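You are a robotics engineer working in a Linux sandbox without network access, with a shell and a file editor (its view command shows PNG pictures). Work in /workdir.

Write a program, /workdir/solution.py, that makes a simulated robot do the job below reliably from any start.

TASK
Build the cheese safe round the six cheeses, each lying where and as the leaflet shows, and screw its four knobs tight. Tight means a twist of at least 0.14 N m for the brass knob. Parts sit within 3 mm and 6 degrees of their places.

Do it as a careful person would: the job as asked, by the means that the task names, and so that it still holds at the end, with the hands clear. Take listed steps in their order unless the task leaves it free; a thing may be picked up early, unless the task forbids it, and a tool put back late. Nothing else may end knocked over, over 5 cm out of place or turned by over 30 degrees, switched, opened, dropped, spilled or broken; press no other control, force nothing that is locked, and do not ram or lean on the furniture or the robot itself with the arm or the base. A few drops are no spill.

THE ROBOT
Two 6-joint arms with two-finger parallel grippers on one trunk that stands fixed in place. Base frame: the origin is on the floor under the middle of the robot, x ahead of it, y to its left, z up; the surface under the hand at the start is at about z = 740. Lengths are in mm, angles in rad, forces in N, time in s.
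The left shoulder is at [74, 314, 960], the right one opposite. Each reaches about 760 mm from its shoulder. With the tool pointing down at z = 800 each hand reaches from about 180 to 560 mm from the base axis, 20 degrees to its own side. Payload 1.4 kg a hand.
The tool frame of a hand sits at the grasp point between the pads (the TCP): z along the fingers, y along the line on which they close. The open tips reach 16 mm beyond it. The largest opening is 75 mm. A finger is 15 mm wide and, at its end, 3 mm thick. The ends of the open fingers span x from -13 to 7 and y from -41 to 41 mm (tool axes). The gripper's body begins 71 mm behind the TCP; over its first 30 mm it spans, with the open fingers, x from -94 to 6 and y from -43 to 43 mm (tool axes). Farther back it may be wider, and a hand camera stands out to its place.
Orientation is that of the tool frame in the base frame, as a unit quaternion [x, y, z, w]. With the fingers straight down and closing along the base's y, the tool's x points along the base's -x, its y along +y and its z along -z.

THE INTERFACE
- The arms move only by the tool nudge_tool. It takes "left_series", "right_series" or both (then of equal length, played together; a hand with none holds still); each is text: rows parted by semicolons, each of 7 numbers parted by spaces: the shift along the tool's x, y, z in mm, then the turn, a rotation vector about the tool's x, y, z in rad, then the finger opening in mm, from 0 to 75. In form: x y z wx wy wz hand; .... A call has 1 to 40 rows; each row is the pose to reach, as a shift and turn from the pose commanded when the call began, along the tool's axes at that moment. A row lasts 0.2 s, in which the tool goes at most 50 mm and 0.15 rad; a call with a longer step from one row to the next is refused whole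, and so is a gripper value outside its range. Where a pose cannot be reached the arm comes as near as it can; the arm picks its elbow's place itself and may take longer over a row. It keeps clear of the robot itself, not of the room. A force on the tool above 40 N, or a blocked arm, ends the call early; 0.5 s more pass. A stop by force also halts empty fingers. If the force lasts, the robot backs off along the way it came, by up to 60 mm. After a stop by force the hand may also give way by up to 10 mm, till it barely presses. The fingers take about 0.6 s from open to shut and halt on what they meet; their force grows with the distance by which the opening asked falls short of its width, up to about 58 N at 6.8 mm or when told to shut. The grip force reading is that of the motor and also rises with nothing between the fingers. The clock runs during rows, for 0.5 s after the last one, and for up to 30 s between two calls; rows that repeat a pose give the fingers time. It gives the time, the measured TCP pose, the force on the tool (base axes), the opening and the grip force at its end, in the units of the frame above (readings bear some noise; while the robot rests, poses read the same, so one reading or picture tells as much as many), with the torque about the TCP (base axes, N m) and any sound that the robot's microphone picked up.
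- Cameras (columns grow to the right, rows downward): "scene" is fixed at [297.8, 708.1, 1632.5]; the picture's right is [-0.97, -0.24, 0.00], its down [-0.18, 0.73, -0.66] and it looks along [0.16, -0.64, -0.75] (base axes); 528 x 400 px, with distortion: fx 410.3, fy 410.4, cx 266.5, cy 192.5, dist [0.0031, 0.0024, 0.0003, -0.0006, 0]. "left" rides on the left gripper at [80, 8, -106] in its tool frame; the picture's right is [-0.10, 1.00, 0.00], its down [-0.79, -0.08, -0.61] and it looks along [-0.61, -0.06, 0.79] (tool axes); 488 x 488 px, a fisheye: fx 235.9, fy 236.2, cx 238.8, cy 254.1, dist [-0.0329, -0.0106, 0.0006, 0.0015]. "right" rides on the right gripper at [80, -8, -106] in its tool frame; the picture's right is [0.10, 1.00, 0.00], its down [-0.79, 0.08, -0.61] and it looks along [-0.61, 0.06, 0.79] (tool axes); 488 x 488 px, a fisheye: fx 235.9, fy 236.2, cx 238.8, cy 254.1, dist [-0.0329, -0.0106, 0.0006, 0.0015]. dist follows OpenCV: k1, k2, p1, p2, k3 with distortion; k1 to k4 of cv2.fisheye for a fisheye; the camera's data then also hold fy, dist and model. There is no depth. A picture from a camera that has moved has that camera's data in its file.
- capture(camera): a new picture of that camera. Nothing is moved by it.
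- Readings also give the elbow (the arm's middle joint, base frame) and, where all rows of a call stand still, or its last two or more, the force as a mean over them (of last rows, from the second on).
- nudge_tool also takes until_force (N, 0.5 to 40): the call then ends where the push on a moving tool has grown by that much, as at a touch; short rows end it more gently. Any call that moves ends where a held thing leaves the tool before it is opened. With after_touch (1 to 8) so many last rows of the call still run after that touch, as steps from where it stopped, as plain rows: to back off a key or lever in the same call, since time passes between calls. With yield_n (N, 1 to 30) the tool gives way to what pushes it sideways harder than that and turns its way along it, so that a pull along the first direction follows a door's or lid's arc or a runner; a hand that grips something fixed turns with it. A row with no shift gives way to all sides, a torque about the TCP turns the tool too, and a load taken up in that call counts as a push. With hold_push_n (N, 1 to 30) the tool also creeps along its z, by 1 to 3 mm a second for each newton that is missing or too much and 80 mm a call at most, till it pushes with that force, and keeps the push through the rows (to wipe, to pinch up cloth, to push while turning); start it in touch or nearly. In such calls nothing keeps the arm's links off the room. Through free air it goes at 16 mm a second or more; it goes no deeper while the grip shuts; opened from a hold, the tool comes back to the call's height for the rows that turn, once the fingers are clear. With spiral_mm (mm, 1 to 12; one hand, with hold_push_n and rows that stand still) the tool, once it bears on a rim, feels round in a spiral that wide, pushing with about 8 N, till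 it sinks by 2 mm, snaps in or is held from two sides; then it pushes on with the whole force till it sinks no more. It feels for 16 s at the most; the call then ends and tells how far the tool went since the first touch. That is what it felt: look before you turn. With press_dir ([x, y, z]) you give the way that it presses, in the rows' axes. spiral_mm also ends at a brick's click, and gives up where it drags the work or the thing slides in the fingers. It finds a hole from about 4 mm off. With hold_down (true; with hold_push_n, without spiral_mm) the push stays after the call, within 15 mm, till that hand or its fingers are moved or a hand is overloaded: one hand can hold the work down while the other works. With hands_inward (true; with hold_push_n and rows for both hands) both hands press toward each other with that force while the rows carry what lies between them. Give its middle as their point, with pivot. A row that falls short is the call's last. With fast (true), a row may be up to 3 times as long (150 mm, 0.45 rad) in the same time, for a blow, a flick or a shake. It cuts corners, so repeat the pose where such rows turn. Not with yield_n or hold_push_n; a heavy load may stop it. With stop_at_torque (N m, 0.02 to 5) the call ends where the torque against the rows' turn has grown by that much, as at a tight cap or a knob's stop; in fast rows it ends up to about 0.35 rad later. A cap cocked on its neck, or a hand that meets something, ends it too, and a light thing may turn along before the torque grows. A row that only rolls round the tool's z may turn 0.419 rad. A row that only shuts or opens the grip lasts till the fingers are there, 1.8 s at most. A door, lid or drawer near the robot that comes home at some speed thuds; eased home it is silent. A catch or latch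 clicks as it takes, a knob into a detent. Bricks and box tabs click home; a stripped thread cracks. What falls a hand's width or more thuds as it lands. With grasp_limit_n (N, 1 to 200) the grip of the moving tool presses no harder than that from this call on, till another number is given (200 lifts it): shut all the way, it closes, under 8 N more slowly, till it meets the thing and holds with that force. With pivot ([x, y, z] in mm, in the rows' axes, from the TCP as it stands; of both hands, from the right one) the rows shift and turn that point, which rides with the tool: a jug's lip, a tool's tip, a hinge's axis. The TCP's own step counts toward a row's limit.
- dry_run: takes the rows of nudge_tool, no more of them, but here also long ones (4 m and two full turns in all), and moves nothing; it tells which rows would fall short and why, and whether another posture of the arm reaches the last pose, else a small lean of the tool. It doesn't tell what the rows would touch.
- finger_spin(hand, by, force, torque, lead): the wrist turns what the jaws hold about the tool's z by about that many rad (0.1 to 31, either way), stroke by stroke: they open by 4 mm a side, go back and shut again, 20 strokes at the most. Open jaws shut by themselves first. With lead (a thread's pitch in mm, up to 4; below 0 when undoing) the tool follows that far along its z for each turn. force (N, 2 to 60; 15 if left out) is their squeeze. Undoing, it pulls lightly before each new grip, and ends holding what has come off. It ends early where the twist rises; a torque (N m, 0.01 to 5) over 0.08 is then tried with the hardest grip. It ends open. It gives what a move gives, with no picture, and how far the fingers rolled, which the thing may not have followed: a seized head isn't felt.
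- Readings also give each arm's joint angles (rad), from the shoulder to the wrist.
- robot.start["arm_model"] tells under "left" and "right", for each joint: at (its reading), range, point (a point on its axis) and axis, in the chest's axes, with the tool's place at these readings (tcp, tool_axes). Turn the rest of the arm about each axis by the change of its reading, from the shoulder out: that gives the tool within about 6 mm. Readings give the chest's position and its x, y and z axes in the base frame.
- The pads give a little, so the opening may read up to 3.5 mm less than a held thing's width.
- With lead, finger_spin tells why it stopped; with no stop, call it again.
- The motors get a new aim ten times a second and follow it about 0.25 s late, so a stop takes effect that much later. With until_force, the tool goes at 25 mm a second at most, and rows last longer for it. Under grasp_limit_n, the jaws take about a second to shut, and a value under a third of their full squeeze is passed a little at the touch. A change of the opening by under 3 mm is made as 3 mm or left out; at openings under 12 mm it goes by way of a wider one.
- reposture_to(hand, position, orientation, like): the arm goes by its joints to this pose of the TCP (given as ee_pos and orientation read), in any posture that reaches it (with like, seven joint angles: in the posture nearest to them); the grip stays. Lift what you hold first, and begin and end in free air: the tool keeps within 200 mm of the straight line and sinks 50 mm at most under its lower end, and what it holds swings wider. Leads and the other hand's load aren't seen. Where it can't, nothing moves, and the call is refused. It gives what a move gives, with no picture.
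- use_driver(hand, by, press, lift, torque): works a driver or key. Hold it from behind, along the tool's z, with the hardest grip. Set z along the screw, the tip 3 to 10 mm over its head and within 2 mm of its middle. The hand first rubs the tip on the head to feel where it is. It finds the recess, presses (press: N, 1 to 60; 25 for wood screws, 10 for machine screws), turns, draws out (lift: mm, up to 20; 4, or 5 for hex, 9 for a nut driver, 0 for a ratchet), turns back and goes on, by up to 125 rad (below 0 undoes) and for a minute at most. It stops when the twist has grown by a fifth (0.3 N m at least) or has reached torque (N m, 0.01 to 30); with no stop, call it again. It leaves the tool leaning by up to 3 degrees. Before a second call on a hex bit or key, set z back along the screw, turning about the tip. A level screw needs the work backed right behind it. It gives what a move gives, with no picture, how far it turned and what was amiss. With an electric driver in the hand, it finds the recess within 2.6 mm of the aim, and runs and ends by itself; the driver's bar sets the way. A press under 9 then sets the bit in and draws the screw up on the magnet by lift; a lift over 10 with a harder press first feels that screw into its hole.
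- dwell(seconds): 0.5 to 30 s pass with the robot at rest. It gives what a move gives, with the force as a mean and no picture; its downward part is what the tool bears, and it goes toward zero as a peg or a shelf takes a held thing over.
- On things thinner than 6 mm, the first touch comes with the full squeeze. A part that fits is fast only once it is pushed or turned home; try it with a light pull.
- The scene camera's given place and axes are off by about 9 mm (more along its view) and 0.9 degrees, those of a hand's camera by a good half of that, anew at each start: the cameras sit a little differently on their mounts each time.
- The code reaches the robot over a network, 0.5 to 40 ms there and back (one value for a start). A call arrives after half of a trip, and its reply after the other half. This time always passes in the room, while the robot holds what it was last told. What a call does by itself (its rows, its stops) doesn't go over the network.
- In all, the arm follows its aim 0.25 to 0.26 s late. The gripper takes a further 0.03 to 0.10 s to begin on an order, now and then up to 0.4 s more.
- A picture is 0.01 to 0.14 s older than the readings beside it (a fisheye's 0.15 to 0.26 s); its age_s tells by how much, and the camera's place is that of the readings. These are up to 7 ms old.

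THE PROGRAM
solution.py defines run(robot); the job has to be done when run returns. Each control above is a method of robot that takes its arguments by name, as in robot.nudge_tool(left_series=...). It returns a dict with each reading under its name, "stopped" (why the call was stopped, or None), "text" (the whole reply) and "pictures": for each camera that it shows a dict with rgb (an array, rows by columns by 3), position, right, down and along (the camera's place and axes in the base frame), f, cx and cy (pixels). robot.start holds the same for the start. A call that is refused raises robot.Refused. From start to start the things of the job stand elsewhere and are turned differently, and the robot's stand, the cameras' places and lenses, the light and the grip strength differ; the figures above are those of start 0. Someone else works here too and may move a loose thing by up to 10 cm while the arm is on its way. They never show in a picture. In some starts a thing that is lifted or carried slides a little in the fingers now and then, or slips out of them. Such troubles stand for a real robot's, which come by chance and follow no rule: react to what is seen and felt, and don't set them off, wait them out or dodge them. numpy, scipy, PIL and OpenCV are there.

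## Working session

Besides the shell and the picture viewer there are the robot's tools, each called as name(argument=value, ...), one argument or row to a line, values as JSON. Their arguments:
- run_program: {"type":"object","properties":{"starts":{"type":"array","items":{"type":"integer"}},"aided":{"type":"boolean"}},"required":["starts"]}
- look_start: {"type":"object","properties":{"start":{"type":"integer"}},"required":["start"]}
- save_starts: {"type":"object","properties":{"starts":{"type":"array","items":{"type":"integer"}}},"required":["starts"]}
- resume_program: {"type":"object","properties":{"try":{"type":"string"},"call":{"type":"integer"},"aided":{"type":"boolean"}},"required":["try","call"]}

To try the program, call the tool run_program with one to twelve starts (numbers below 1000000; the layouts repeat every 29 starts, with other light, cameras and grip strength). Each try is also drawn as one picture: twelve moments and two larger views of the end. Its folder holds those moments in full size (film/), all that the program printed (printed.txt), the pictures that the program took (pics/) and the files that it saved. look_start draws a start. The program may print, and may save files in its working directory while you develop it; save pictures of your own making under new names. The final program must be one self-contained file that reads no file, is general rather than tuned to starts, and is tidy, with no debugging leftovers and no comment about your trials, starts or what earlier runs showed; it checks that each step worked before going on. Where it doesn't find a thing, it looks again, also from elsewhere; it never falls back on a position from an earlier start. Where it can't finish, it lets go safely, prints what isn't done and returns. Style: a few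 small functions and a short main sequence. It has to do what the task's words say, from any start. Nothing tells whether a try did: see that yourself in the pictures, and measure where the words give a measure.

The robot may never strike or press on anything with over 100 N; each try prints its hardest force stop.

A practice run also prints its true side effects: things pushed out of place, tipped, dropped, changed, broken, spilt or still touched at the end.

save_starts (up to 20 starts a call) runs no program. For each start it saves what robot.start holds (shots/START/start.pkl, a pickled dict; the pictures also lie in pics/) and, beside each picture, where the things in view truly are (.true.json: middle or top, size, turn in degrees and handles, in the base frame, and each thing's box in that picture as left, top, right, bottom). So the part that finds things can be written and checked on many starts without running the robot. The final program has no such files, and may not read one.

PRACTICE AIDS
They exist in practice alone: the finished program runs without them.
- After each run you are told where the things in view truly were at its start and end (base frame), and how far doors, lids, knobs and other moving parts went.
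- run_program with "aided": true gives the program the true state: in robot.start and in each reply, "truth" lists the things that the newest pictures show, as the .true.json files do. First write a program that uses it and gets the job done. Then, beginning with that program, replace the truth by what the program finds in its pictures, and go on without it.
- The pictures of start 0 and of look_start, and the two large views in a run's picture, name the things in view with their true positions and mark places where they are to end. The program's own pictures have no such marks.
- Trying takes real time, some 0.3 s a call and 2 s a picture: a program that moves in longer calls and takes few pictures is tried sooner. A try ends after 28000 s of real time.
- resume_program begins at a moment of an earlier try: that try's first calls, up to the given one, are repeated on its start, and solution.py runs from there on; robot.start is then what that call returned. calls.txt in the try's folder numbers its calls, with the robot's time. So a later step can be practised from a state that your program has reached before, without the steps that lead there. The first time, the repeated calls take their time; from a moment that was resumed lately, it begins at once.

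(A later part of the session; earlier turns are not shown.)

```bash
cd /workdir; cat src/b_shapes.py src/f_plan.py
```

```text
# ---------------------------------------------------------------- shapes

# The tone of a top face (log brightness, log red over blue, greenness), then how much each of these varies.
PAINTS = {
    "table": (4.75, -0.25, 0.02, 0.45, 0.12, 0.04), "marble": (5.33, 0.1, 0.02, 0.3, 0.11, 0.04),
    "mat": (5.15, 0.68, 0.21, 0.3, 0.2, 0.07), "hole": (3.9, 0.35, 0.05, 0.6, 0.4, 0.1),
    "pine": (4.85, 0.8, 0.11, 0.42, 0.25, 0.06), "teak": (4.3, 1.2, 0.03, 0.42, 0.33, 0.12),
    "brass": (4.4, 1.2, 0.33, 0.7, 0.4, 0.15), "white": (5.45, 0.13, 0.03, 0.3, 0.13, 0.04),
    "yellow": (5.0, 1.2, 0.39, 0.35, 0.28, 0.08), "orange": (5.05, 1.05, 0.2, 0.35, 0.28, 0.07),
    "grey": (5.15, 0.09, 0.01, 0.3, 0.11, 0.04), "black": (3.6, 0.2, 0.02, 0.55, 0.25, 0.07),
    "vague": (4.7, 0.2, 0.04, 0.6, 0.5, 0.1)}
PAINT = {name: i for i, name in enumerate(PAINTS)}
TONES = np.array(list(PAINTS.values()))


def rect(a, b, x=0.0, y=0.0):
    return np.array([(-a, -b), (a, -b), (a, b), (-a, b)]) + (x, y)


def disc(r, x=0.0, y=0.0, n=20):
    a = np.arange(n) * 2 * np.pi / n
    return np.column_stack([np.cos(a), np.sin(a)]) * r * (1 + 3.3 / n ** 2) + (x, y)


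def rounded(a, r):
    arcs = [k * np.pi / 2 + np.linspace(np.pi, 1.5 * np.pi, 4) for k in range(4)]
    return np.vstack([c + r * np.column_stack([np.cos(t), np.sin(t)]) for c, t in zip(rect(a - r, a - r), arcs)])


class Solid:
    """A body lofted through counter-clockwise outlines at rising heights; one outline alone makes a marking."""

    def __init__(self, paint, *levels, at=np.eye(4)):
        self.paint = PAINT[paint]
        self.rings = apply(at, [np.column_stack([outline, np.full(len(outline), z)]) for z, outline in levels])
        self.up = at[:3, 2]
        corners = self.rings.reshape(-1, 3)
        hull = ConvexHull(corners if len(levels) > 1 else np.vstack([corners, corners - 0.1 * self.up]))
        self.planes = hull.equations[np.unique(hull.equations.round(3) + 0.0, axis=0, return_index=True)[1]]
        self.centre = (corners.min(0) + corners.max(0)) / 2
        self.radius = np.linalg.norm(corners - self.centre, axis=1).max()

    def edges(self):
        """Start, end, and the normals of the faces on the left and on the right of each edge."""
        ring, after = self.rings, np.roll(self.rings, -1, 1)
        walls = unit(np.cross(after[1:] - ring[:-1], ring[1:] - after[:-1]))
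        cap = np.broadcast_to(self.up, ring[:1].shape)
        faces = np.concatenate([-cap, walls, cap])
        around = np.stack([ring, after, faces[1:], faces[:-1]], 2).reshape(-1, 4, 3)
        upward = np.stack([ring[:-1], ring[1:], np.roll(walls, 1, 1), walls], 2).reshape(-1, 4, 3)
        edges = np.concatenate([around, upward])
        return edges[np.sum(np.cross(edges[:, 2], edges[:, 3]) * (edges[:, 1] - edges[:, 0]), 1) > -1e-6]

    def distance(self, P):
        return (P @ self.planes[:, :3].T + self.planes[:, 3]).max(-1)

    def hit(self, origin, rays):
        """How far each ray goes till it meets the body's hull, and the normal there."""
        along = rays @ self.planes[:, :3].T + 1e-12
        t = -(self.planes[:, :3] @ origin + self.planes[:, 3]) / along
        entry = np.where(along < 0, t, -np.inf)
        near = entry.max(1)
        met = (near > 0) & (near < np.where(along > 0, t, np.inf).min(1))
        return np.where(met, near, np.inf), self.planes[entry.argmax(1), :3]


def prism(paint, outline, low, high):
    return Solid(paint, (low, outline), (high, outline))


class Shape:
    """Solids with points spread along their edges."""

    def __init__(self, solids, step=4.0, sharp=0.8):
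        self.solids, rows = solids, []
        for k, solid in enumerate(solids):
            for a, b, left, right in solid.edges():
                length = np.linalg.norm(b - a)
                n = max(int(length / step), int(length > 1.4))
                rows += [(*(a + (b - a) * (i + 0.5) / n), *unit(b - a), *left, *right, k) for i in range(n)]
        rows = np.array(rows)
        for k, solid in enumerate(solids):
            aside = 0.4 * (rows[:, 6:9] - rows[:, 9:12])
            seam = np.minimum(solid.distance(rows[:, :3] + aside), solid.distance(rows[:, :3] - aside)) < 0
            same = [j != k and solids[j].paint == solid.paint for j in rows[:, 12].astype(int)]
            rows = rows[~(seam & same)]
        self.points, self.along, self.left, self.right = (rows[:, i:i + 3] for i in (0, 3, 6, 9))
        self.solid, self.crease = rows[:, 12].astype(int), np.sum(self.left * self.right, 1) < sharp
        self.paint = np.array([s.paint for s in solids])[self.solid]
        self.low, self.high = self.points.min(0), self.points.max(0)
        self.middle, self.box = (self.low + self.high) / 2, np.array([*itertools.product(*zip(self.low, self.high))])
        cloud = np.vstack([s.rings.reshape(-1, 3) for s in solids] + [self.points])
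        self.cloud = cloud[np.unique(cloud // 5, axis=0, return_index=True)[1]]

    def distance(self, P):
        return np.min([s.distance(P) for s in self.solids if len(s.rings) > 1], 0)


CORNERS = rect(100.0, 75.0)
BASE_TOP, SHELF_TOP, RACK_TOP, POST_RACK_TOP = 24, 56, 20, 22
POST_HEIGHT, TENON, STUD, PANEL_HEIGHT, ROOF_THICK = 110, 15, 22, 108, 10
POST_SLOTS, PANEL_SLOTS = (-75, -25, 25, 75), (-57, -19, 19, 57)


def base_shape():
    return Shape([prism("marble", rect(120, 95), 0, BASE_TOP)]
                 + [Solid("hole", (BASE_TOP + 0.1, rect(8.8, 8.8, *corner))) for corner in CORNERS]
                 + [Solid("mat", (BASE_TOP + 0.2, disc(24.9, x, n=28))) for x in (-52.3, 0, 52.3)], 5)


def post_shape(a=13, groove=4.9, floor=6.8):
    blocks = ((-a, -a, floor, floor), (floor, -a, a, -groove), (-a, floor, -groove, a), (groove, groove, a, a))
    return Shape([prism("teak", [(x, y), (X, y), (X, Y), (x, Y)], 0, POST_HEIGHT) for x, y, X, Y in blocks]
                 + [prism("teak", rect(7.5, 7.5), -TENON, 0),
                    prism("brass", disc(2.9, n=10), POST_HEIGHT, POST_HEIGHT + STUD)], 3.5)


def panel_shape(half, bar=13, stile=14):
    return Shape([prism("pine", rect(stile / 2, 4, s * (half - stile / 2)), 0, PANEL_HEIGHT) for s in (-1, 1)]
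                 + [prism("pine", rect(half - stile, 4), z, z + bar) for z in (0, PANEL_HEIGHT - bar)]
                 + [prism("vague", rect(half - stile, 0.3), bar, PANEL_HEIGHT - bar)], 5)


def shelf_shape(under=SHELF_TOP - 11.6):
    return Shape([prism("pine", rect(85, 6.75, 0, y), under, SHELF_TOP) for y in np.linspace(-53.25, 53.25, 4)]
                 + [prism("pine", rect(4.75, 60, x), under, SHELF_TOP) for x in (-80.25, 80.25)]
                 + [prism("pine", rect(5, 5, *corner), 0, under) for corner in rect(80, 55)], 5)


def roof_shape():
    return Shape([prism("teak", rect(116, 91), 0, ROOF_THICK),
                  Solid("pine", (ROOF_THICK, disc(11.8)), (34.4, disc(11.8)), (37, disc(9.2)))]
                 + [Solid("hole", (ROOF_THICK + 0.1, disc(4.5, *corner, n=12))) for corner in CORNERS], 5)


def drum(paint, r, height, foot=3.0):
    return Solid(paint, (0, disc(r - foot)), (foot, disc(r)), (height - 4, disc(r)), (height, disc(r - 4)))


def knob_shape():
    return Shape([drum("brass", 11, 22, 0.5), Solid("hole", (0.1, disc(3.3, n=10)), at=pose(R=DOWN))], 3)


def square_shape():
    face, side = rounded(20, 3.5), rounded(23, 6.5)
    return Shape([Solid("orange", (0, face), (3, side), (21.3, side), (24.3, face))], 3)


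def pyramid_shape():
    foot = rounded(23.1, 6.1)
    return Shape([Solid("grey", (0, foot), (11.4, foot), (37.3, rounded(12, 3.1)))], 3, 0.94)


def heart_shape():
    t = -np.arange(32) * np.pi / 16
    y = 13 * np.cos(t) - 5 * np.cos(2 * t) - 2 * np.cos(3 * t) - np.cos(4 * t)
    return Shape([prism("white", np.column_stack([24.8 * np.sin(t) ** 3, 1.556 * (y + 2.54)]), 0, 24)], 3)


def log_shape():
    face, side = (np.clip(disc(r, 0, 13, 14), (-99, 0), (99, 13 + r)) for r in (13.3, 16))
    return Shape([Solid("grey", (-36, face), (-33.3, side), (33.3, side), (36, face), at=pose(R=rot(np.pi / 2 * EX)))], 3)


def rack_shape(half, top, holes, step):
    return Shape([prism("pine", rect(*half), 0, top)] + [Solid("hole", (top + 0.1, hole)) for hole in holes], step)


def finger_shape(side):
    def level(z, near, thick):
        far, pad = -6.9 - 0.84 * (16 - z), 0.15 + 0.03 * (16 - z)
        outline = np.array([(far, pad), (near, pad), (near, thick), (far, thick)]) * (1, side)
        return z, outline[::side]
    tip, knuckle, root = level(16, 6, 2.8), level(-11.4, 6.25, 7.55), level(-40, 6.45, 19.2)
    return Shape([Solid("black", knuckle, tip), Solid("black", root, knuckle),
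                  Solid("vague", level(-69, 7, 25), level(-52, 7, 25), level(-39, 6.45, 18.7))], 2.0)


def palm_shape():
    """The gripper's body, the wrist, and the camera on its bracket."""
    return Shape([prism("vague", rect(51, 45, -44), -90, -63), prism("vague", disc(32, -44, n=10), -280, -90),
                  prism("vague", rect(15, 17, 89), -140, -122), prism("vague", rect(8, 15, 80), -122, -104),
                  prism("vague", rect(47, 5, 35), -140, -120)]
                 + [Solid("vague", (-62.5, rect(51, y, -44))) for y in (10, 28)], 6)


SHAPES = {
    "base": base_shape(), "post": post_shape(), "short": panel_shape(67), "long": panel_shape(92),
    "shelf": shelf_shape(), "roof": roof_shape(), "knob": knob_shape(),
    "white": Shape([drum("white", 23, 34)], 3), "yellow": Shape([drum("yellow", 23, 26)], 3),
    "square": square_shape(), "pyramid": pyramid_shape(), "heart": heart_shape(), "log": log_shape(),
    "post rack": rack_shape((100, 28), POST_RACK_TOP, [rect(8.8, 8.8, x) for x in POST_SLOTS], 5),
    "panel rack": rack_shape((102.5, 76), RACK_TOP, [rect(94.6, 5, 0, y) for y in PANEL_SLOTS], 6),
    "finger+": finger_shape(1), "finger-": finger_shape(-1), "palm": palm_shape()}
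CHEESES = ("pyramid", "white", "yellow", "heart", "log", "square")
SMALL = CHEESES + ("knob",)
PANELS = ("short", "long")
SLABS = ("base", "shelf", "roof", "post rack", "panel rack")  # things on whose flat tops others can come to lie


# ---------------------------------------------------------------- grasps

LIFT = {"post": 24, "short": 21, "long": 21}  # how far a thing has to come straight up as it is taken
DROP = {"post": 30, "short": 120, "long": 120, "shelf": 50, "roof": 32, "knob": 22}  # and to go down to its place
FORCE = {"post": 40, "short": 25, "long": 25, "shelf": 30, "roof": 45, "knob": 42, **dict.fromkeys(CHEESES, 3.5)}
FINGER_GAP = 5.0
UPRIGHT = 8 * DEG


class Grasps(namedtuple("Grasps", "kind pick held width cost")):
    """One or many ways to hold a thing: tool poses in its frame, as it is taken and once it is lifted."""

    def only(self, index):
        return Grasps(self.kind, *(column[index] for column in self[1:]))

    def taking(self, arm, T, terrain=None):
        """What it costs to take the thing by each grasp, from one pose or from many."""
        tools = T[..., None, :, :] @ self.pick
        return self.cost + awkwardness(arm, tools, self.width + 2 * FINGER_GAP, LIFT.get(self.kind, 10), terrain)

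    def leaving(self, arm, goals, terrain=None, rise=None):
        return awkwardness(arm, goals @ self.held, self.width + 6, rise or DROP.get(self.kind, 35), terrain)


def pinch(point, yaw, tilt, lean=0.0):
    """The tool pose that puts the pads' ends round a point."""
    return pose(point, tool_frame(yaw * DEG, tilt * DEG, lean * DEG)) @ pose(-10 * EZ)


def side_grasps(height, sides, skews=(0,), tilts=(-30, -25, *range(-20, 41, 10), 45, 50, 55, 60)):
    """Grasps across upright sides, each given as (yaw, width, x, y). A skewed grasp turns the thing as it shuts."""
    for (yaw, width, x, y), half_turn, tilt, skew in itertools.product(sides, (0, 180), tilts, skews):
        point = (x, y, max(height, 4.2 + 6 * np.cos(tilt * DEG) + 6.5 * abs(np.sin(tilt * DEG)), 20 * (tilt == 55)))
        yield (pinch(point, yaw + half_turn + skew, tilt), pinch(point, yaw + half_turn, tilt),
               width * (1 + abs(skew) / 75), ((tilt - 15) / 30) ** 2 + abs(skew) / 4 + 10 * (tilt == 55))


def round_grasps(height, width):
    return side_grasps(height, [(yaw, width, 0, 0) for yaw in range(0, 180, 15)])


def log_grasps():
    for yaw, tilt, lean, y in itertools.product((90, 270), range(-20, 51, 10), range(-24, 25, 12), (0, -11, 11)):
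        tool = pose((0, y, 13.2), rot(lean * DEG * EY)) @ pinch((0, 0, 1.8 + abs(lean) / 5), yaw, tilt)
        yield tool, tool, 32, ((tilt - 15) / 30) ** 2 + (lean / 10) ** 2 + abs(y) / 20


def panel_grasps():
    """Pinches on the top bar. They lean no more than a panel can in the rack without jamming."""
    for yaw, tilt, lean, x in itertools.product((0, 180), range(-20, 61, 10), (0, -2.5, 2.5), (0, -25, 25)):
        point = (x, 0, PANEL_HEIGHT - 12)
        yield (pose(point, rot(lean * DEG * EX)) @ pinch((0, 0, 0), yaw, tilt), pinch(point, yaw, tilt), 8,
               ((tilt - 15) / 30) ** 2 + abs(lean) / 4 + abs(x) / 12)


def base_grasps(depth=8):
    """Pinches on the base's walls, with the corner of one fingertip wedged in a socket."""
    for (x, y), yaw, tilt in itertools.product(CORNERS, range(0, 360, 90), range(15, 51, 5)):
        out = np.sign((x, y)) * 14.25 * ((1, 0) if yaw % 180 else (0, 1))
        corner = flat(x + out[0], y + out[1], BASE_TOP - depth, yaw * DEG) @ pose(depth * (np.tan(min(tilt, 45) * DEG) - 1) * EX)
        tool = corner @ pose(R=tool_frame(0, tilt * DEG)) @ pose((-6, 0, -16))
        yield tool, tool, 11.5, ((tilt - 35) / 12) ** 2


def rack_grasps():
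    """Pinches on the wall of the panel rack, with one finger in an outer slot; a short panel leaves its ends free."""
    for x, side, yaw, tilt, lean in itertools.product((-78, -40, 0, 40, 78), (-1, 1), (0, 180), (10, 25, 42, 52), range(-30, 31, 6)):
        tips = pose((x, side * (70.5 - abs(lean) / 12), RACK_TOP - 5), rot(lean * DEG * EX))
        tool = tips @ pinch((0, 0, 0), yaw, tilt) @ pose(-6 * EZ)
        yield tool, tool, 14, (lean / 12) ** 2 + (x / 50) ** 2 + 3 * (tilt > 45)


GRASPS = {kind: Grasps(kind, *map(np.array, zip(*grasps))) for kind, grasps in {
    "white": round_grasps(13, 46), "yellow": round_grasps(11, 46), "knob": round_grasps(11, 22),
    "roof": round_grasps(21, 23), "log": log_grasps(), "short": panel_grasps(), "long": panel_grasps(),
    "square": side_grasps(10, [(0, 46, 0, 0), (90, 46, 0, 0)], skews=(0, -20, 20)),
    "pyramid": side_grasps(9, [(0, 46, 0, 0), (90, 46, 0, 0)], skews=(0, -20, 20)),
    "heart": side_grasps(10, [(90, 50, 0, 8)], skews=(0, -20, 20)),
    "shelf": side_grasps(SHELF_TOP - 8, [(0, 49, 0, 0)]),
    "post": side_grasps(POST_HEIGHT - 28, [(0, 26, 0, 0), (90, 26, 0, 0)]),
    "base": base_grasps(), "panel rack": rack_grasps()}.items()}


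def across(height, width, count=2, axis=EZ):
    return [((0, 0, height), rot(k * np.pi / count * axis) @ EX, width) for k in range(count)]


def panel_pinches(half):
    """By the faces of the frame, or by the edges of a bar with a fingertip on the gauze."""
    faces = [(x, 0, z) for x in (12 - half, -30, 0, 30, half - 12) for z in (12, 54, 96) if z != 54 or abs(x) > 30]
    return [(point, EY, 8) for point in faces] + [((x, 0, PANEL_HEIGHT - 6.5), EZ, 13) for x in (-25, 0, 25)]


PINCHES = {  # where a fallen thing can be pinched: a point, the line on which the fingers close, and the width
    "knob": across(12, 22, 12), "white": across(17, 46, 12), "yellow": across(13, 46, 12), "square": across(12, 46),
    "pyramid": across(9, 46), "log": across(13, 32, 15, EY), "roof": across(24, 23, 12),
    "heart": [((0, 8, 12), EX, 50), ((5, 3, 12), unit(EY + EX), 44), ((-5, 3, 12), unit(EY - EX), 44)],
    "post": across(55, 26) + across(75, 26) + across(95, 26), "shelf": [((0, 0, SHELF_TOP - 8), EY, 49)],
    "short": panel_pinches(67), "long": panel_pinches(92)}


def rescue_grasps(thing):
    """Grasps from above on a thing that has fallen."""
    up, shape = thing.pose()[2, :3], thing.shape
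    for (point, line, width), flip, tilt in itertools.product(PINCHES[thing.kind], (1, -1), range(-35, 56, 5)):
        y, z, by_edges = flip * line, unit(line * (line @ up) - up), thing.kind in PANELS and line is EZ
        back = 15 + 6.5 * abs(np.tan(tilt * DEG)) if by_edges else 10
        tool = pose(point, np.column_stack([np.cross(y, z), y, z]) @ rot(-tilt * DEG * EY)) @ pose(-back * EZ)
        free = SHAPES["palm"].distance(apply(inv(tool), shape.cloud)).min() > 5
        if free and abs(line @ up) < (0.55 if by_edges else 0.92):
            lever = np.linalg.norm(point - shape.middle)
            yield tool, tool, width, ((tilt - 10) / 40) ** 2 + 6 * (line @ up) ** 2 + lever / 40 + 2 * (back - 10)


def grasps_for(thing):
    if thing.tilt() < UPRIGHT:
        return GRASPS[thing.kind]
    rows = list(rescue_grasps(thing))
    if not rows:
        raise Hopeless("the %s lies so that it can't be taken" % thing.kind)
    return Grasps(thing.kind, *map(np.array, zip(*rows)))


# ---------------------------------------------------------------- room to move

MARGINS = (1, 2, 4, 7, 12, 20)
TRUNK = np.array([(0, 0, 829), (163, 432, 38)])  # the middle and half size of the robot's beam, which overhangs the table


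class Terrain:
    """Height maps, a cell to the mm, of all that stands in the room; each is widened by one of the margins."""

    def __init__(self, fixed, bodies):
        top = fixed.copy()
        solids = [apply(T, s.rings.reshape(-1, 3)) for shape, T in bodies for s in shape.solids if len(s.rings) > 1]
        for P in sorted(solids, key=lambda P: P[:, 2].max()):
            cv2.fillConvexPoly(top, cv2.convexHull(np.int32(P[:, 1::-1] - GRID[0, 0, ::-1] + 0.5)), P[:, 2].max())
        self.maps = [cv2.dilate(top, cv2.getStructuringElement(cv2.MORPH_ELLIPSE, (2 * m + 1,) * 2)) for m in MARGINS]

    def clearance(self, P, drop=0.0):
        """The widest margin that each cloud of points keeps, if they all sank by `drop`."""
        i, j = (np.clip(P[..., k] - GRID[0, 0, k] + 0.5, 0, self.maps[0].shape[k] - 1).astype(int) for k in (0, 1))
        to_trunk = np.max([np.abs(P[..., k] - TRUNK[0, k]) - TRUNK[1, k] for k in range(3)], 0).min(-1).clip(0)
        return np.take((0, *MARGINS), sum((top[i, j] < P[..., 2] - drop).all(-1) for top in self.maps)).clip(0, to_trunk)


def hand_cloud(opening):
    """Points on the hand for one or many openings."""
    clouds = [SHAPES[kind].cloud for kind in ("finger+", "finger-", "palm")]
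    side = np.repeat([0.5, -0.5, 0], [len(c) for c in clouds])
    return np.vstack(clouds) + np.multiply.outer(opening, side)[..., None] * EY


HAND_SAG = np.clip(0.06 * np.linalg.norm(hand_cloud(0) - 16 * EZ, axis=1), 0.5, 8)


def above(tools, by):
    """Poses drawn back from grasps: upward along the pads, and a little along the fingers."""
    return shifted(tools, by * unit(EZ - tools[..., :3, 1] * tools[..., 2:3, 1] - 0.8 * tools[..., :3, 2]))


def retreat(arm, T, by):
    """The pose drawn back from a grasp by this much, or as far as the arm reaches."""
    tools = np.array([above(T, part * by) for part in np.linspace(0.1, 1, 10)])
    return tools[max(np.minimum.accumulate(arm.reach(tools) > 0.03).sum() - 1, 0)]


def awkwardness(arm, tools, opening, rise, terrain=None):
    """A cost for each tool pose that grows near the arm's limits and near obstacles; infinite where it won't do."""
    margin = np.min([arm.reach(T) for T in (tools, shifted(tools, rise * EZ), above(tools, 35))], 0)
    cost = np.where(margin > 0.05, 0.15 / np.maximum(margin, 0.05), np.inf)
    for T in arm.blocked:
        cost += 4 * (np.linalg.norm((tools - T)[..., :3, :] * (200, 200, 200, 1), axis=(-1, -2)) < 130)
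    if terrain:
        fits = np.isfinite(cost)
        cloud = hand_cloud(np.broadcast_to(opening, cost.shape)[fits])
        room = np.min([terrain.clearance(placed(cloud, T), HAND_SAG) for T in (tools[fits], above(tools[fits], 20))], 0)
        cost[fits] += np.where(room > 0, 8 / np.maximum(room, 1), np.inf)
    return cost


def arm_balls(arm, q):
    """Centres of balls of 50 mm radius that cover an arm and its hand."""
    points, axes, T = arm.links_at(q)
    hand = [(-44, 0, -125), (-44, 0, -75), (-10, 0, -30), (25, 0, -125), (85, 0, -120)]
    return np.vstack([link_balls(points, axes)[0], apply(T, hand)])


def path_room(arm, path, terrain):
    """The least clearance along a path, as a share of what is wanted there; less is wanted near its ends."""
    tools, cloud = np.array([arm.links_at(q)[2] for q in path]), hand_cloud(max(arm.width, arm.opening))
    if arm.held:
        cloud = np.vstack([cloud, apply(arm.held.local(), arm.held.shape.cloud)])
    P = placed(cloud, tools)
    at_ends = np.max([m * (terrain.clearance(P[[0, -1]], m) >= m) for m in MARGINS], 0)
    wanted = np.min(0.12 * np.linalg.norm(P[:, None] - P[[0, -1]], axis=3).max(2) + 0.5 * at_ends, 1)
    share = terrain.clearance(P, np.minimum(wanted, 15)[:, None]) / np.clip(wanted, 0.1, 12)
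    for other in arm.belief.arms:
        if other is not arm:
            mine = np.concatenate([P[:, ::8], [arm_balls(arm, q) for q in path]], 1)
            apart = np.linalg.norm(mine[:, :, None] - arm_balls(other, other.q), axis=3).min(2) - 50
            apart[:, P[:, ::8].shape[1]:] -= 50
            share = np.minimum(share, apart.min(1) / np.clip(wanted, 0.1, 25))
    return share[wanted > 1.5].min(initial=1)


def route(arm, goal, terrain):
    """A smooth path in joint space to a pose; it rises over what is in the way."""
    ends, rng = np.array([ik(arm.side, arm.aim), arm.joints_for(goal)]), np.random.default_rng(len(arm.blocked))
    t, best = np.linspace(0, 1, 41)[:, None], (0, None)
    blend = np.array([1, 5, 10, 10, 5, 1]) * t ** np.arange(6) * (1 - t) ** np.arange(5, -1, -1)
    for n in range(80):
        vias = []
        for q in ends:
            T, rise = fk(arm.side, q), min(25 * n, 260) * rng.uniform(0.2, 1)
            inward = unit(((60, 300 * arm.side, 0) - T[:3, 3]) * (1, 1, 0))
            aside = inward * rng.uniform(-0.1, 0.7) + np.append(rng.normal(0, 0.25, 2), 0) * (n > 10)
            via = ik(arm.side, shifted(T, rise * (EZ + aside)))
            vias += [np.clip(via, Q_LOW + (0, 0, 0.35, 0, 0, 0), Q_HIGH - 0.03)] * 2
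        path = blend @ [ends[0], *vias, ends[1]]
        best = max(best, (path_room(arm, path, terrain), path), key=lambda option: option[0])
        if best[0] > 0.95 - n / 100:
            return best[1]
    raise Trouble("no free path for the %s arm" % arm.hand)
```

```bash
cd /workdir; cat src/e_motion.py src/x2.py src/x3.py src/x_log.py; cat go.sh show.sh rep.sh build.sh
```

```text
# ---------------------------------------------------------------- moving the arms

class Trouble(Exception):
    """A step did not go as planned."""


class Hopeless(Exception):
    """The job can't be finished."""


def eased(n):
    t = np.arange(1, n + 1) / n
    return t - np.sin(2 * np.pi * t) / (4 * np.pi)


def play(moves, rest=1, **options):
    """Sends a row for each commanded pose of one or both arms; tells whether the torque asked for ended them."""
    moves = {arm: np.array([*aims] + [aims[-1]] * rest) for arm, aims in moves.items()}
    first = next(iter(moves))
    for k in range(0, len(moves[first]), 40):
        for arm, aims in moves.items():
            rows = np.round([(*D[:3, 3], *rotvec(D[:3, :3]), arm.opening) for D in inv(arm.aim) @ aims[k:k + 40]], 5)
            options[arm.hand + "_series"] = "; ".join(" ".join("%.5f" % v for v in row) for row in rows)
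        reply = first.robot.nudge_tool(**options)
        for arm in first.belief.arms:
            arm.read(reply)
        stopped = reply["stopped"] or ("out of reach" in reply["text"] and "a pose was out of reach")
        for arm, aims in moves.items():
            arm.aim, arm.overrun = aims[k:k + 40][-1], np.zeros(3)
            if stopped:
                arm.aim_anew()
                row = np.linalg.norm((aims - arm.aim)[:, :3, 3], axis=1).argmin()
                arm.overrun = (arm.aim - aims[max(row - 2, 0)])[:3, 3]  # how far it went after what made it stop
        if stopped and "torque" in stopped:
            return True
        if stopped:
            first.blocked += [] if "left the tool" in stopped else [moves[first][-1]]
            raise Trouble(stopped)
    return False


class Arm(Linkage):
    """One arm. Poses given to it are true poses in the room; `aim` is the command, in the terms of its readings."""

    def __init__(self, robot, belief, hand):
        self.robot, self.hand, self.side, self.opening = robot, hand, SIDE[hand], 75.0
        self.aim, self.reply, self.blocked = self.as_read(robot.start), robot.start, []
        self.held, self.held_width, self.overrun = None, 0.0, np.zeros(3)
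        mount = inv(self.aim) @ self.camera_of(robot.start["pictures"][hand])
        super().__init__(belief, self.side, ik(self.side, self.aim), mount)

    @staticmethod
    def camera_of(data):
        return pose(data["position"], np.column_stack([data["right"], data["down"], data["along"]]))

    def as_read(self, reply):
        return pose(reply[self.hand + "_ee_pos"], fk(self.side, np.delete(reply[self.hand + "_joint angles"], 2))[:3, :3])

    def read(self, reply):
        self.reply = reply
        self.set_reading(ik(self.side, self.as_read(reply)), reply[self.hand + "_width"])

    def aim_anew(self):
        """Makes the present pose the command, which a stop has left a little unsure."""
        self.aim = fk(self.side, self.q)
        try:
            self.read(self.robot.reposture_to(
                hand=self.hand, position=self.aim[:3, 3].tolist(), like=self.reply[self.hand + "_joint angles"],
                orientation=Rotation.from_matrix(self.aim[:3, :3]).as_quat().tolist()))
            note("  aim anew", self.hand, brief(inv(self.aim) @ fk(self.side, self.q)), self.reply["text"].split("\n")[-1])
        except self.robot.Refused as refusal:
            print("The %s arm keeps its command: %s" % (self.hand, refusal))

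    def reach(self, T):
        """How far one or many poses lie inside the arm's limits and clear of the robot's chest."""
        wrist = np.maximum(T[..., :3, :] @ (-44, 0, -166.3, 1) - (130, np.inf, 900), 0)
        x, T = self.belief.mean, inv(self.foot.pose()) @ T
        true = ik(self.side, T)
        q = true - x[self.offset] - capped(true - ik(self.side, shifted(T, -x[self.trim])))
        return np.min([leeway(true) + 0.02, leeway(q), 2 * (1.2 - q[..., 0]), np.linalg.norm(wrist, axis=-1) / 100 - 1.05], 0)

    def joints_for(self, T):
        q = true = ik(self.side, inv(self.foot.pose()) @ T)
        for _ in range(6):
            q = true - self.error(np.maximum(q, (-9, -9, FORE_BEND + 0.05, -9, -9, -9)))[0]
        return q

    def aim_for(self, T, push=(0, 0, 0)):
        """The command that holds the tool at a pose while it pushes with some force."""
        q = self.joints_for(T)
        return fk(self.side, q + push @ motions(*self.links_at(q))[:3] / 1000 / STIFFNESS)

    def commanded(self):
        """The true pose that the command stands for."""
        return self.links_at(ik(self.side, self.aim))[2]

    def lag(self):
        """How far the tool trails its command."""
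        return (self.commanded() - self.pose())[:3, 3]

    def check_lag(self):
        if np.linalg.norm(self.lag()) > 12:
            self.blocked.append(self.commanded())
            raise Trouble("something is in the way of the %s hand" % self.hand)

    def has_dropped(self):
        return self.held is not None and self.width < 0.6 * self.held_width

    def follow(self, path, speed=1.0, **options):
        """Goes smoothly along a path of closely spaced joint angles."""
        poses = [fk(self.side, q) for q in path]
        steps = np.column_stack([[*map(gap, poses, poses[1:])], np.abs(np.diff(path, axis=0))]) / ((45,) + (0.14,) * 7)
        rows = np.cumsum([0, *steps.max(1)])
        times = eased(int(1.5 * rows[-1] / speed) + 2) * rows[-1]
        path = np.transpose([np.interp(times, rows, v) for v in path.T])
        return play({self: [fk(self.side, q) for q in path]}, fast=speed > 1, **options)

    def glide(self, aim, step=12.0, **options):
        """Changes the command along a straight line, by about `step` mm a row."""
        d, a = gap(self.aim, aim)
        return play({self: [between(self.aim, aim, t) for t in eased(int(max(d / step, a / 0.08)) + 2)]}, **options)

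    def line(self, T, step=12.0, **options):
        return self.glide(self.aim_for(T), step, **options)

    def nudge(self, shift, turn=(0, 0, 0), step=12.0, **options):
        """Changes the command by a shift and a turn in the room's axes."""
        T = self.commanded()
        return self.line(pose(T[:3, 3] + shift, rot(turn) @ T[:3, :3]), step, **options)

    def miss(self, T):
        """The shift and the turn that would bring the tool to a pose."""
        here = self.pose()
        return T[:3, 3] - here[:3, 3], rotvec(T[:3, :3] @ here[:3, :3].T)

    def settle(self, T, tolerance=0.8, tries=3):
        for _ in range(tries):
            shift, turn = self.miss(T)
            if np.hypot(np.linalg.norm(shift), 70 * np.linalg.norm(turn)) < tolerance:
                break
            self.check_lag()
            self.nudge(0.7 * shift, 0.7 * turn)

    def open(self, width):
        self.opening = float(np.clip(width, 0, 75))
        play({self: [self.aim]}, rest=0)

    def grip(self, force):
        self.opening = 0.0
        play({self: [self.aim]}, rest=1, grasp_limit_n=force)

    def look(self):
        data = self.robot.capture(camera=self.hand)["pictures"][self.hand]
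        self.set_reading(ik(self.side, self.camera_of(data) @ inv(self.mount)), self.width)
        return Picture(data, self)
def experiment(robot, job):
    stage = json.load(open("/workdir/tmp/conf.json")).get("load", "ck_none.pkl").split("ck_")[-1][:-4]
    if job is None:
        job = Job(robot); survey(job); checkpoint(job, "survey")
    for arm in job.arms:
        arm.robot = robot; arm.reply = robot.start if stage != "none" else arm.reply
    try:
        if stage in ("none", "survey", "cleared"):
            bring_base(job); checkpoint(job, "based")
        build(job)
        finish(job)
        note("ALL DONE")
    except Hopeless as trouble:
        note("NOT DONE", trouble); checkpoint(job, "failed")
    stand_clear(job)
    for t in job.things:
        if t.parent is job.base: note("final", t.kind, brief(t.local()))
def experiment(robot, job):
    job = Job(robot); survey(job); checkpoint(job, "survey")
    job.site = flat(430, -50, TABLE, yaw_of(job.base.pose())); job.rack_home = job.rack.pose()
    rng = np.random.default_rng(int(abs(job.base.pose()[1, 3]) * 100))
    def drop(job, kind):
        things = [t for t in job.all(kind) if can_take(job, t)]
        if not things and kind in PANELS:
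            turn_rack(job, job.all(kind)[0]); recover(job); things = [t for t in job.all(kind) if can_take(job, t)]
        if not things: return note("EXP skip", kind)
        thing = things[0]; T = thing.pose()
        high = {"post": (20, 70), "short": (30, 140), "long": (30, 140), "knob": (30, 170), "roof": (40, 170), "shelf": (30, 80)}.get(kind, (30, 100))
        goals = []
        for n in range(200):
            G = shifted(T, (job.site - T)[:3, 3] * (1, 1, 0) * rng.uniform(0, 1) + rng.uniform(*high) * EZ) @ flat(0, 0, 0, rng.normal(0, 0.3 + n / 100))
            if kind in SMALL: G = shifted(G @ flat(0, 0, 0, rng.integers(4) * np.pi / 2) @ pose(R=rot((EY if rng.random() < .5 else EX) * (60 - n / 8) * DEG)), 20 * EZ)
            goals.append(G)
        goals = np.array(goals); ok = job.terrain(thing).clearance(placed(thing.shape.cloud, goals), 10) > 4
        move = plan_move(job, thing, goals[ok], 2.0 * np.arange(ok.sum()), 10)
        if move.arm is None: return note("EXP skip", kind)
        arm = pick(job, move, thing); job.go(arm, holding(arm, move.goal))
        arm.open(arm.width + 12); arm.grip(20); note("EXP DROP", kind, brief(move.goal)); draw_back(job, arm)
    for kind in ["post", rng.choice(PANELS), rng.choice(CHEESES), "knob", rng.choice(["shelf", "roof", *CHEESES[:4]])]:
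        try:
            persist(job, drop, str(kind)); persist(job, lambda job: 0); note("EXP OK", kind)
        except Hopeless as trouble:
            note("EXP NOT DONE", kind, trouble); checkpoint(job, "failed#")
            for arm in job.arms:
                if arm.held: return
                draw_back(job, arm)
            for t in job.missing() + job.fallen(): job.things.remove(t)
    stand_clear(job)
SPOTS = SPOTS[4:6]


import pickle, time, os, io, json
class Spy:
    def __init__(s, robot, n=0): s.r, s.start, s.Refused, s.log, s.n = robot, robot.start, robot.Refused, [robot.start], n
    def __getattr__(s, name):
        def call(**kw):
            s.n += 1
            r = getattr(s.r, name)(**kw); k = dict(r, call=name, args=kw, n=s.n)
            k.pop("pictures", None)
            if "t" in r: Spy.t = r["t"]
            if r.get("stopped") or "out of reach" in r.get("text", ""): note("!!", r.get("stopped"), [l for l in r["text"].split("\n") if "reach" in l])
            s.log.append(k); s.last = r; return r
        return call
Spy.t, Spy.robot = 0, None
T0 = time.time()
np.set_printoptions(precision=2, suppress=True, linewidth=200)
def note(*a):
    with open("notes.txt", "a") as f:
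        f.write("[%4d %5.0f] " % (Spy.robot.n, Spy.t) + " ".join(str(round(float(x), 2) if isinstance(x, (float, np.floating)) else x) for x in a) + "\n")
Picture.__getstate__ = lambda s: {k: v for k, v in s.__dict__.items() if k != "rgb"}
Picture.__setstate__ = lambda s, d: s.__dict__.update(d, rgb=cv2.GaussianBlur(d["raw"].astype(np.float32), (0, 0), 0.6))
class Dump(pickle.Pickler):
    def persistent_id(s, o):
        if isinstance(o, Spy): return "robot"
        if isinstance(o, dict) and "left_ee_pos" in o and "pictures" in o: return "start"
        if isinstance(o, Shape): return "shape:" + next(k for k, v in SHAPES.items() if v is o)
        if isinstance(o, type) and globals().get(o.__name__) is o and o.__module__ == Spy.__module__: return "class:" + o.__name__
class Load(pickle.Unpickler):
    def persistent_load(s, k):
        return Spy.robot if k == "robot" else getattr(Spy.robot, "start", None) if k == "start" else SHAPES[k[6:]] if k.startswith("shape:") else globals()[k[6:]]
def checkpoint(job, name):
    import gzip; name = name.replace("#", str(Spy.robot.n))
    with gzip.open("ck_%s.pkl" % name, "wb", 1) as f: Dump(f).dump((Spy.robot.n, job))
    note("CHECKPOINT", name)
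def restore(path):
    import gzip
    n, job = Load(gzip.open(path, "rb")).load()
    if Spy.robot: Spy.robot.n = n
    job.map_room(job.table)
    for arm in job.arms:
        arm.__dict__.setdefault("blocked", []); arm.__dict__.setdefault("overrun", np.zeros(3)); arm.__dict__.setdefault("held_width", arm.width)
        if not hasattr(arm, "trim"):
            b = job.belief; arm.trim = b.add((1.5, 1.5, 1.5)); i = np.arange(len(b.mean)); f = arm.foot.index.start
            i[f:f + 3], i[arm.trim] = i[arm.trim].copy(), i[f:f + 3].copy(); b.mean, b.cov = b.mean[i], b.cov[np.ix_(i, i)]
    for t in job.things: t.__dict__.setdefault("trail", []); t.__dict__.setdefault("losses", 0)
    if not hasattr(job, "slots"):
        job.rack = job.things[4]; job.site = job.base.pose(); job.rack_home = job.rack.pose()
        job.slots = {t: [(t.parent, t.local())] for t in job.things if t.parent in job.things[3:5]}
        job.unchecked, job.checks, job.askew, job.tight = set(), Counter(), set(), set()
    return job
def snap(picture, bodies):
    os.makedirs("snaps", exist_ok=True)
    rows = []
    for b, (i, s) in visible_edges(picture, bodies, True).items():
        uv, nrm, J = edge_geometry(picture, b, i); o, w = search_edges(picture, uv, nrm, s, np.full(len(i), .7))
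        rows.append((b.kind, uv.astype(np.float32), w.astype(np.float16)))
    pickle.dump((cv2.imencode(".jpg", picture.raw[..., ::-1], [1, 95])[1], rows), open("snaps/%04d.pkl" % Spy.robot.n, "wb"))
def brief(T):
    return np.append(T[:3, 3], rotvec(T[:3, :3]) / DEG).round(1)
def run(robot):
    conf = json.load(open("/workdir/tmp/conf.json"))
    Spy.robot = robot = Spy(robot)
    try:
        job = restore(conf["load"]) if conf.get("load") else None
        experiment(robot, job)
    except Exception:
        import traceback; note(traceback.format_exc())
    finally:
        pickle.dump(robot.log[1:], open("log.pkl", "wb")); note("real time", time.time() - T0, "cpu", time.process_time(), "MB", __import__("resource").getrusage(0).ru_maxrss // 1024)
def print(*a): note("PRINT", *a) if not str(a[0]).startswith("Trouble") else 0
#!/bin/bash
# usage: go.sh experiment [run checkpoint [start]]
cd /workdir; ./build.sh $1 >/dev/null
if [ -n "$2" ]; then d=$(ls -d runs/$(printf %03d $2)_start${4:-*}); echo "{\"load\": \"/workdir/$d/ck_$3.pkl\"}" > tmp/conf.json; echo $d $(grep "CHECKPOINT $3\$" $d/notes.txt); else echo '{}' > tmp/conf.json; fi
#!/bin/bash
# show.sh run start from to
awk -v a=$3 -v b=$4 '{n=substr($0,2,4)+0} n>=a && n<=b' /workdir/runs/$(printf %03d $1)_start$2/notes.txt | grep -vE "offers|aim anew|hauled" | sed 's/finger. [0-9./]* //g' | cut -c1-${W:-150}
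#!/bin/bash
# usage: rep.sh run  -> short report of each start
for d in /workdir/runs/$(printf %03d $1)_start${2:-*}; do echo "== $(basename $d): picks $(grep -c PICK $d/notes.txt) pecks $(grep -c '  try' $d/notes.txt) $(grep 'real time' $d/notes.txt | cut -c1-60)"; grep -E "TROUBLE|trouble|!!|DONE|MISSING \[.+\]|Traceback|Error|SEARCH|PRINT" $d/notes.txt | grep -v "torque grew" | sed "s/; the commanded pose.*//" | cut -c1-${W:-150} | head -${N:-14}; done
#!/bin/bash
# usage: build.sh [experiment file]
cd /workdir
if [ -n "$1" ]; then cat src/[a-h]_*.py src/x_log.py src/$1.py > solution.py; else cat src/[a-h]_*.py > solution.py; fi
python -c "import ast;ast.parse(open('solution.py').read())"; wc -l solution.py
```

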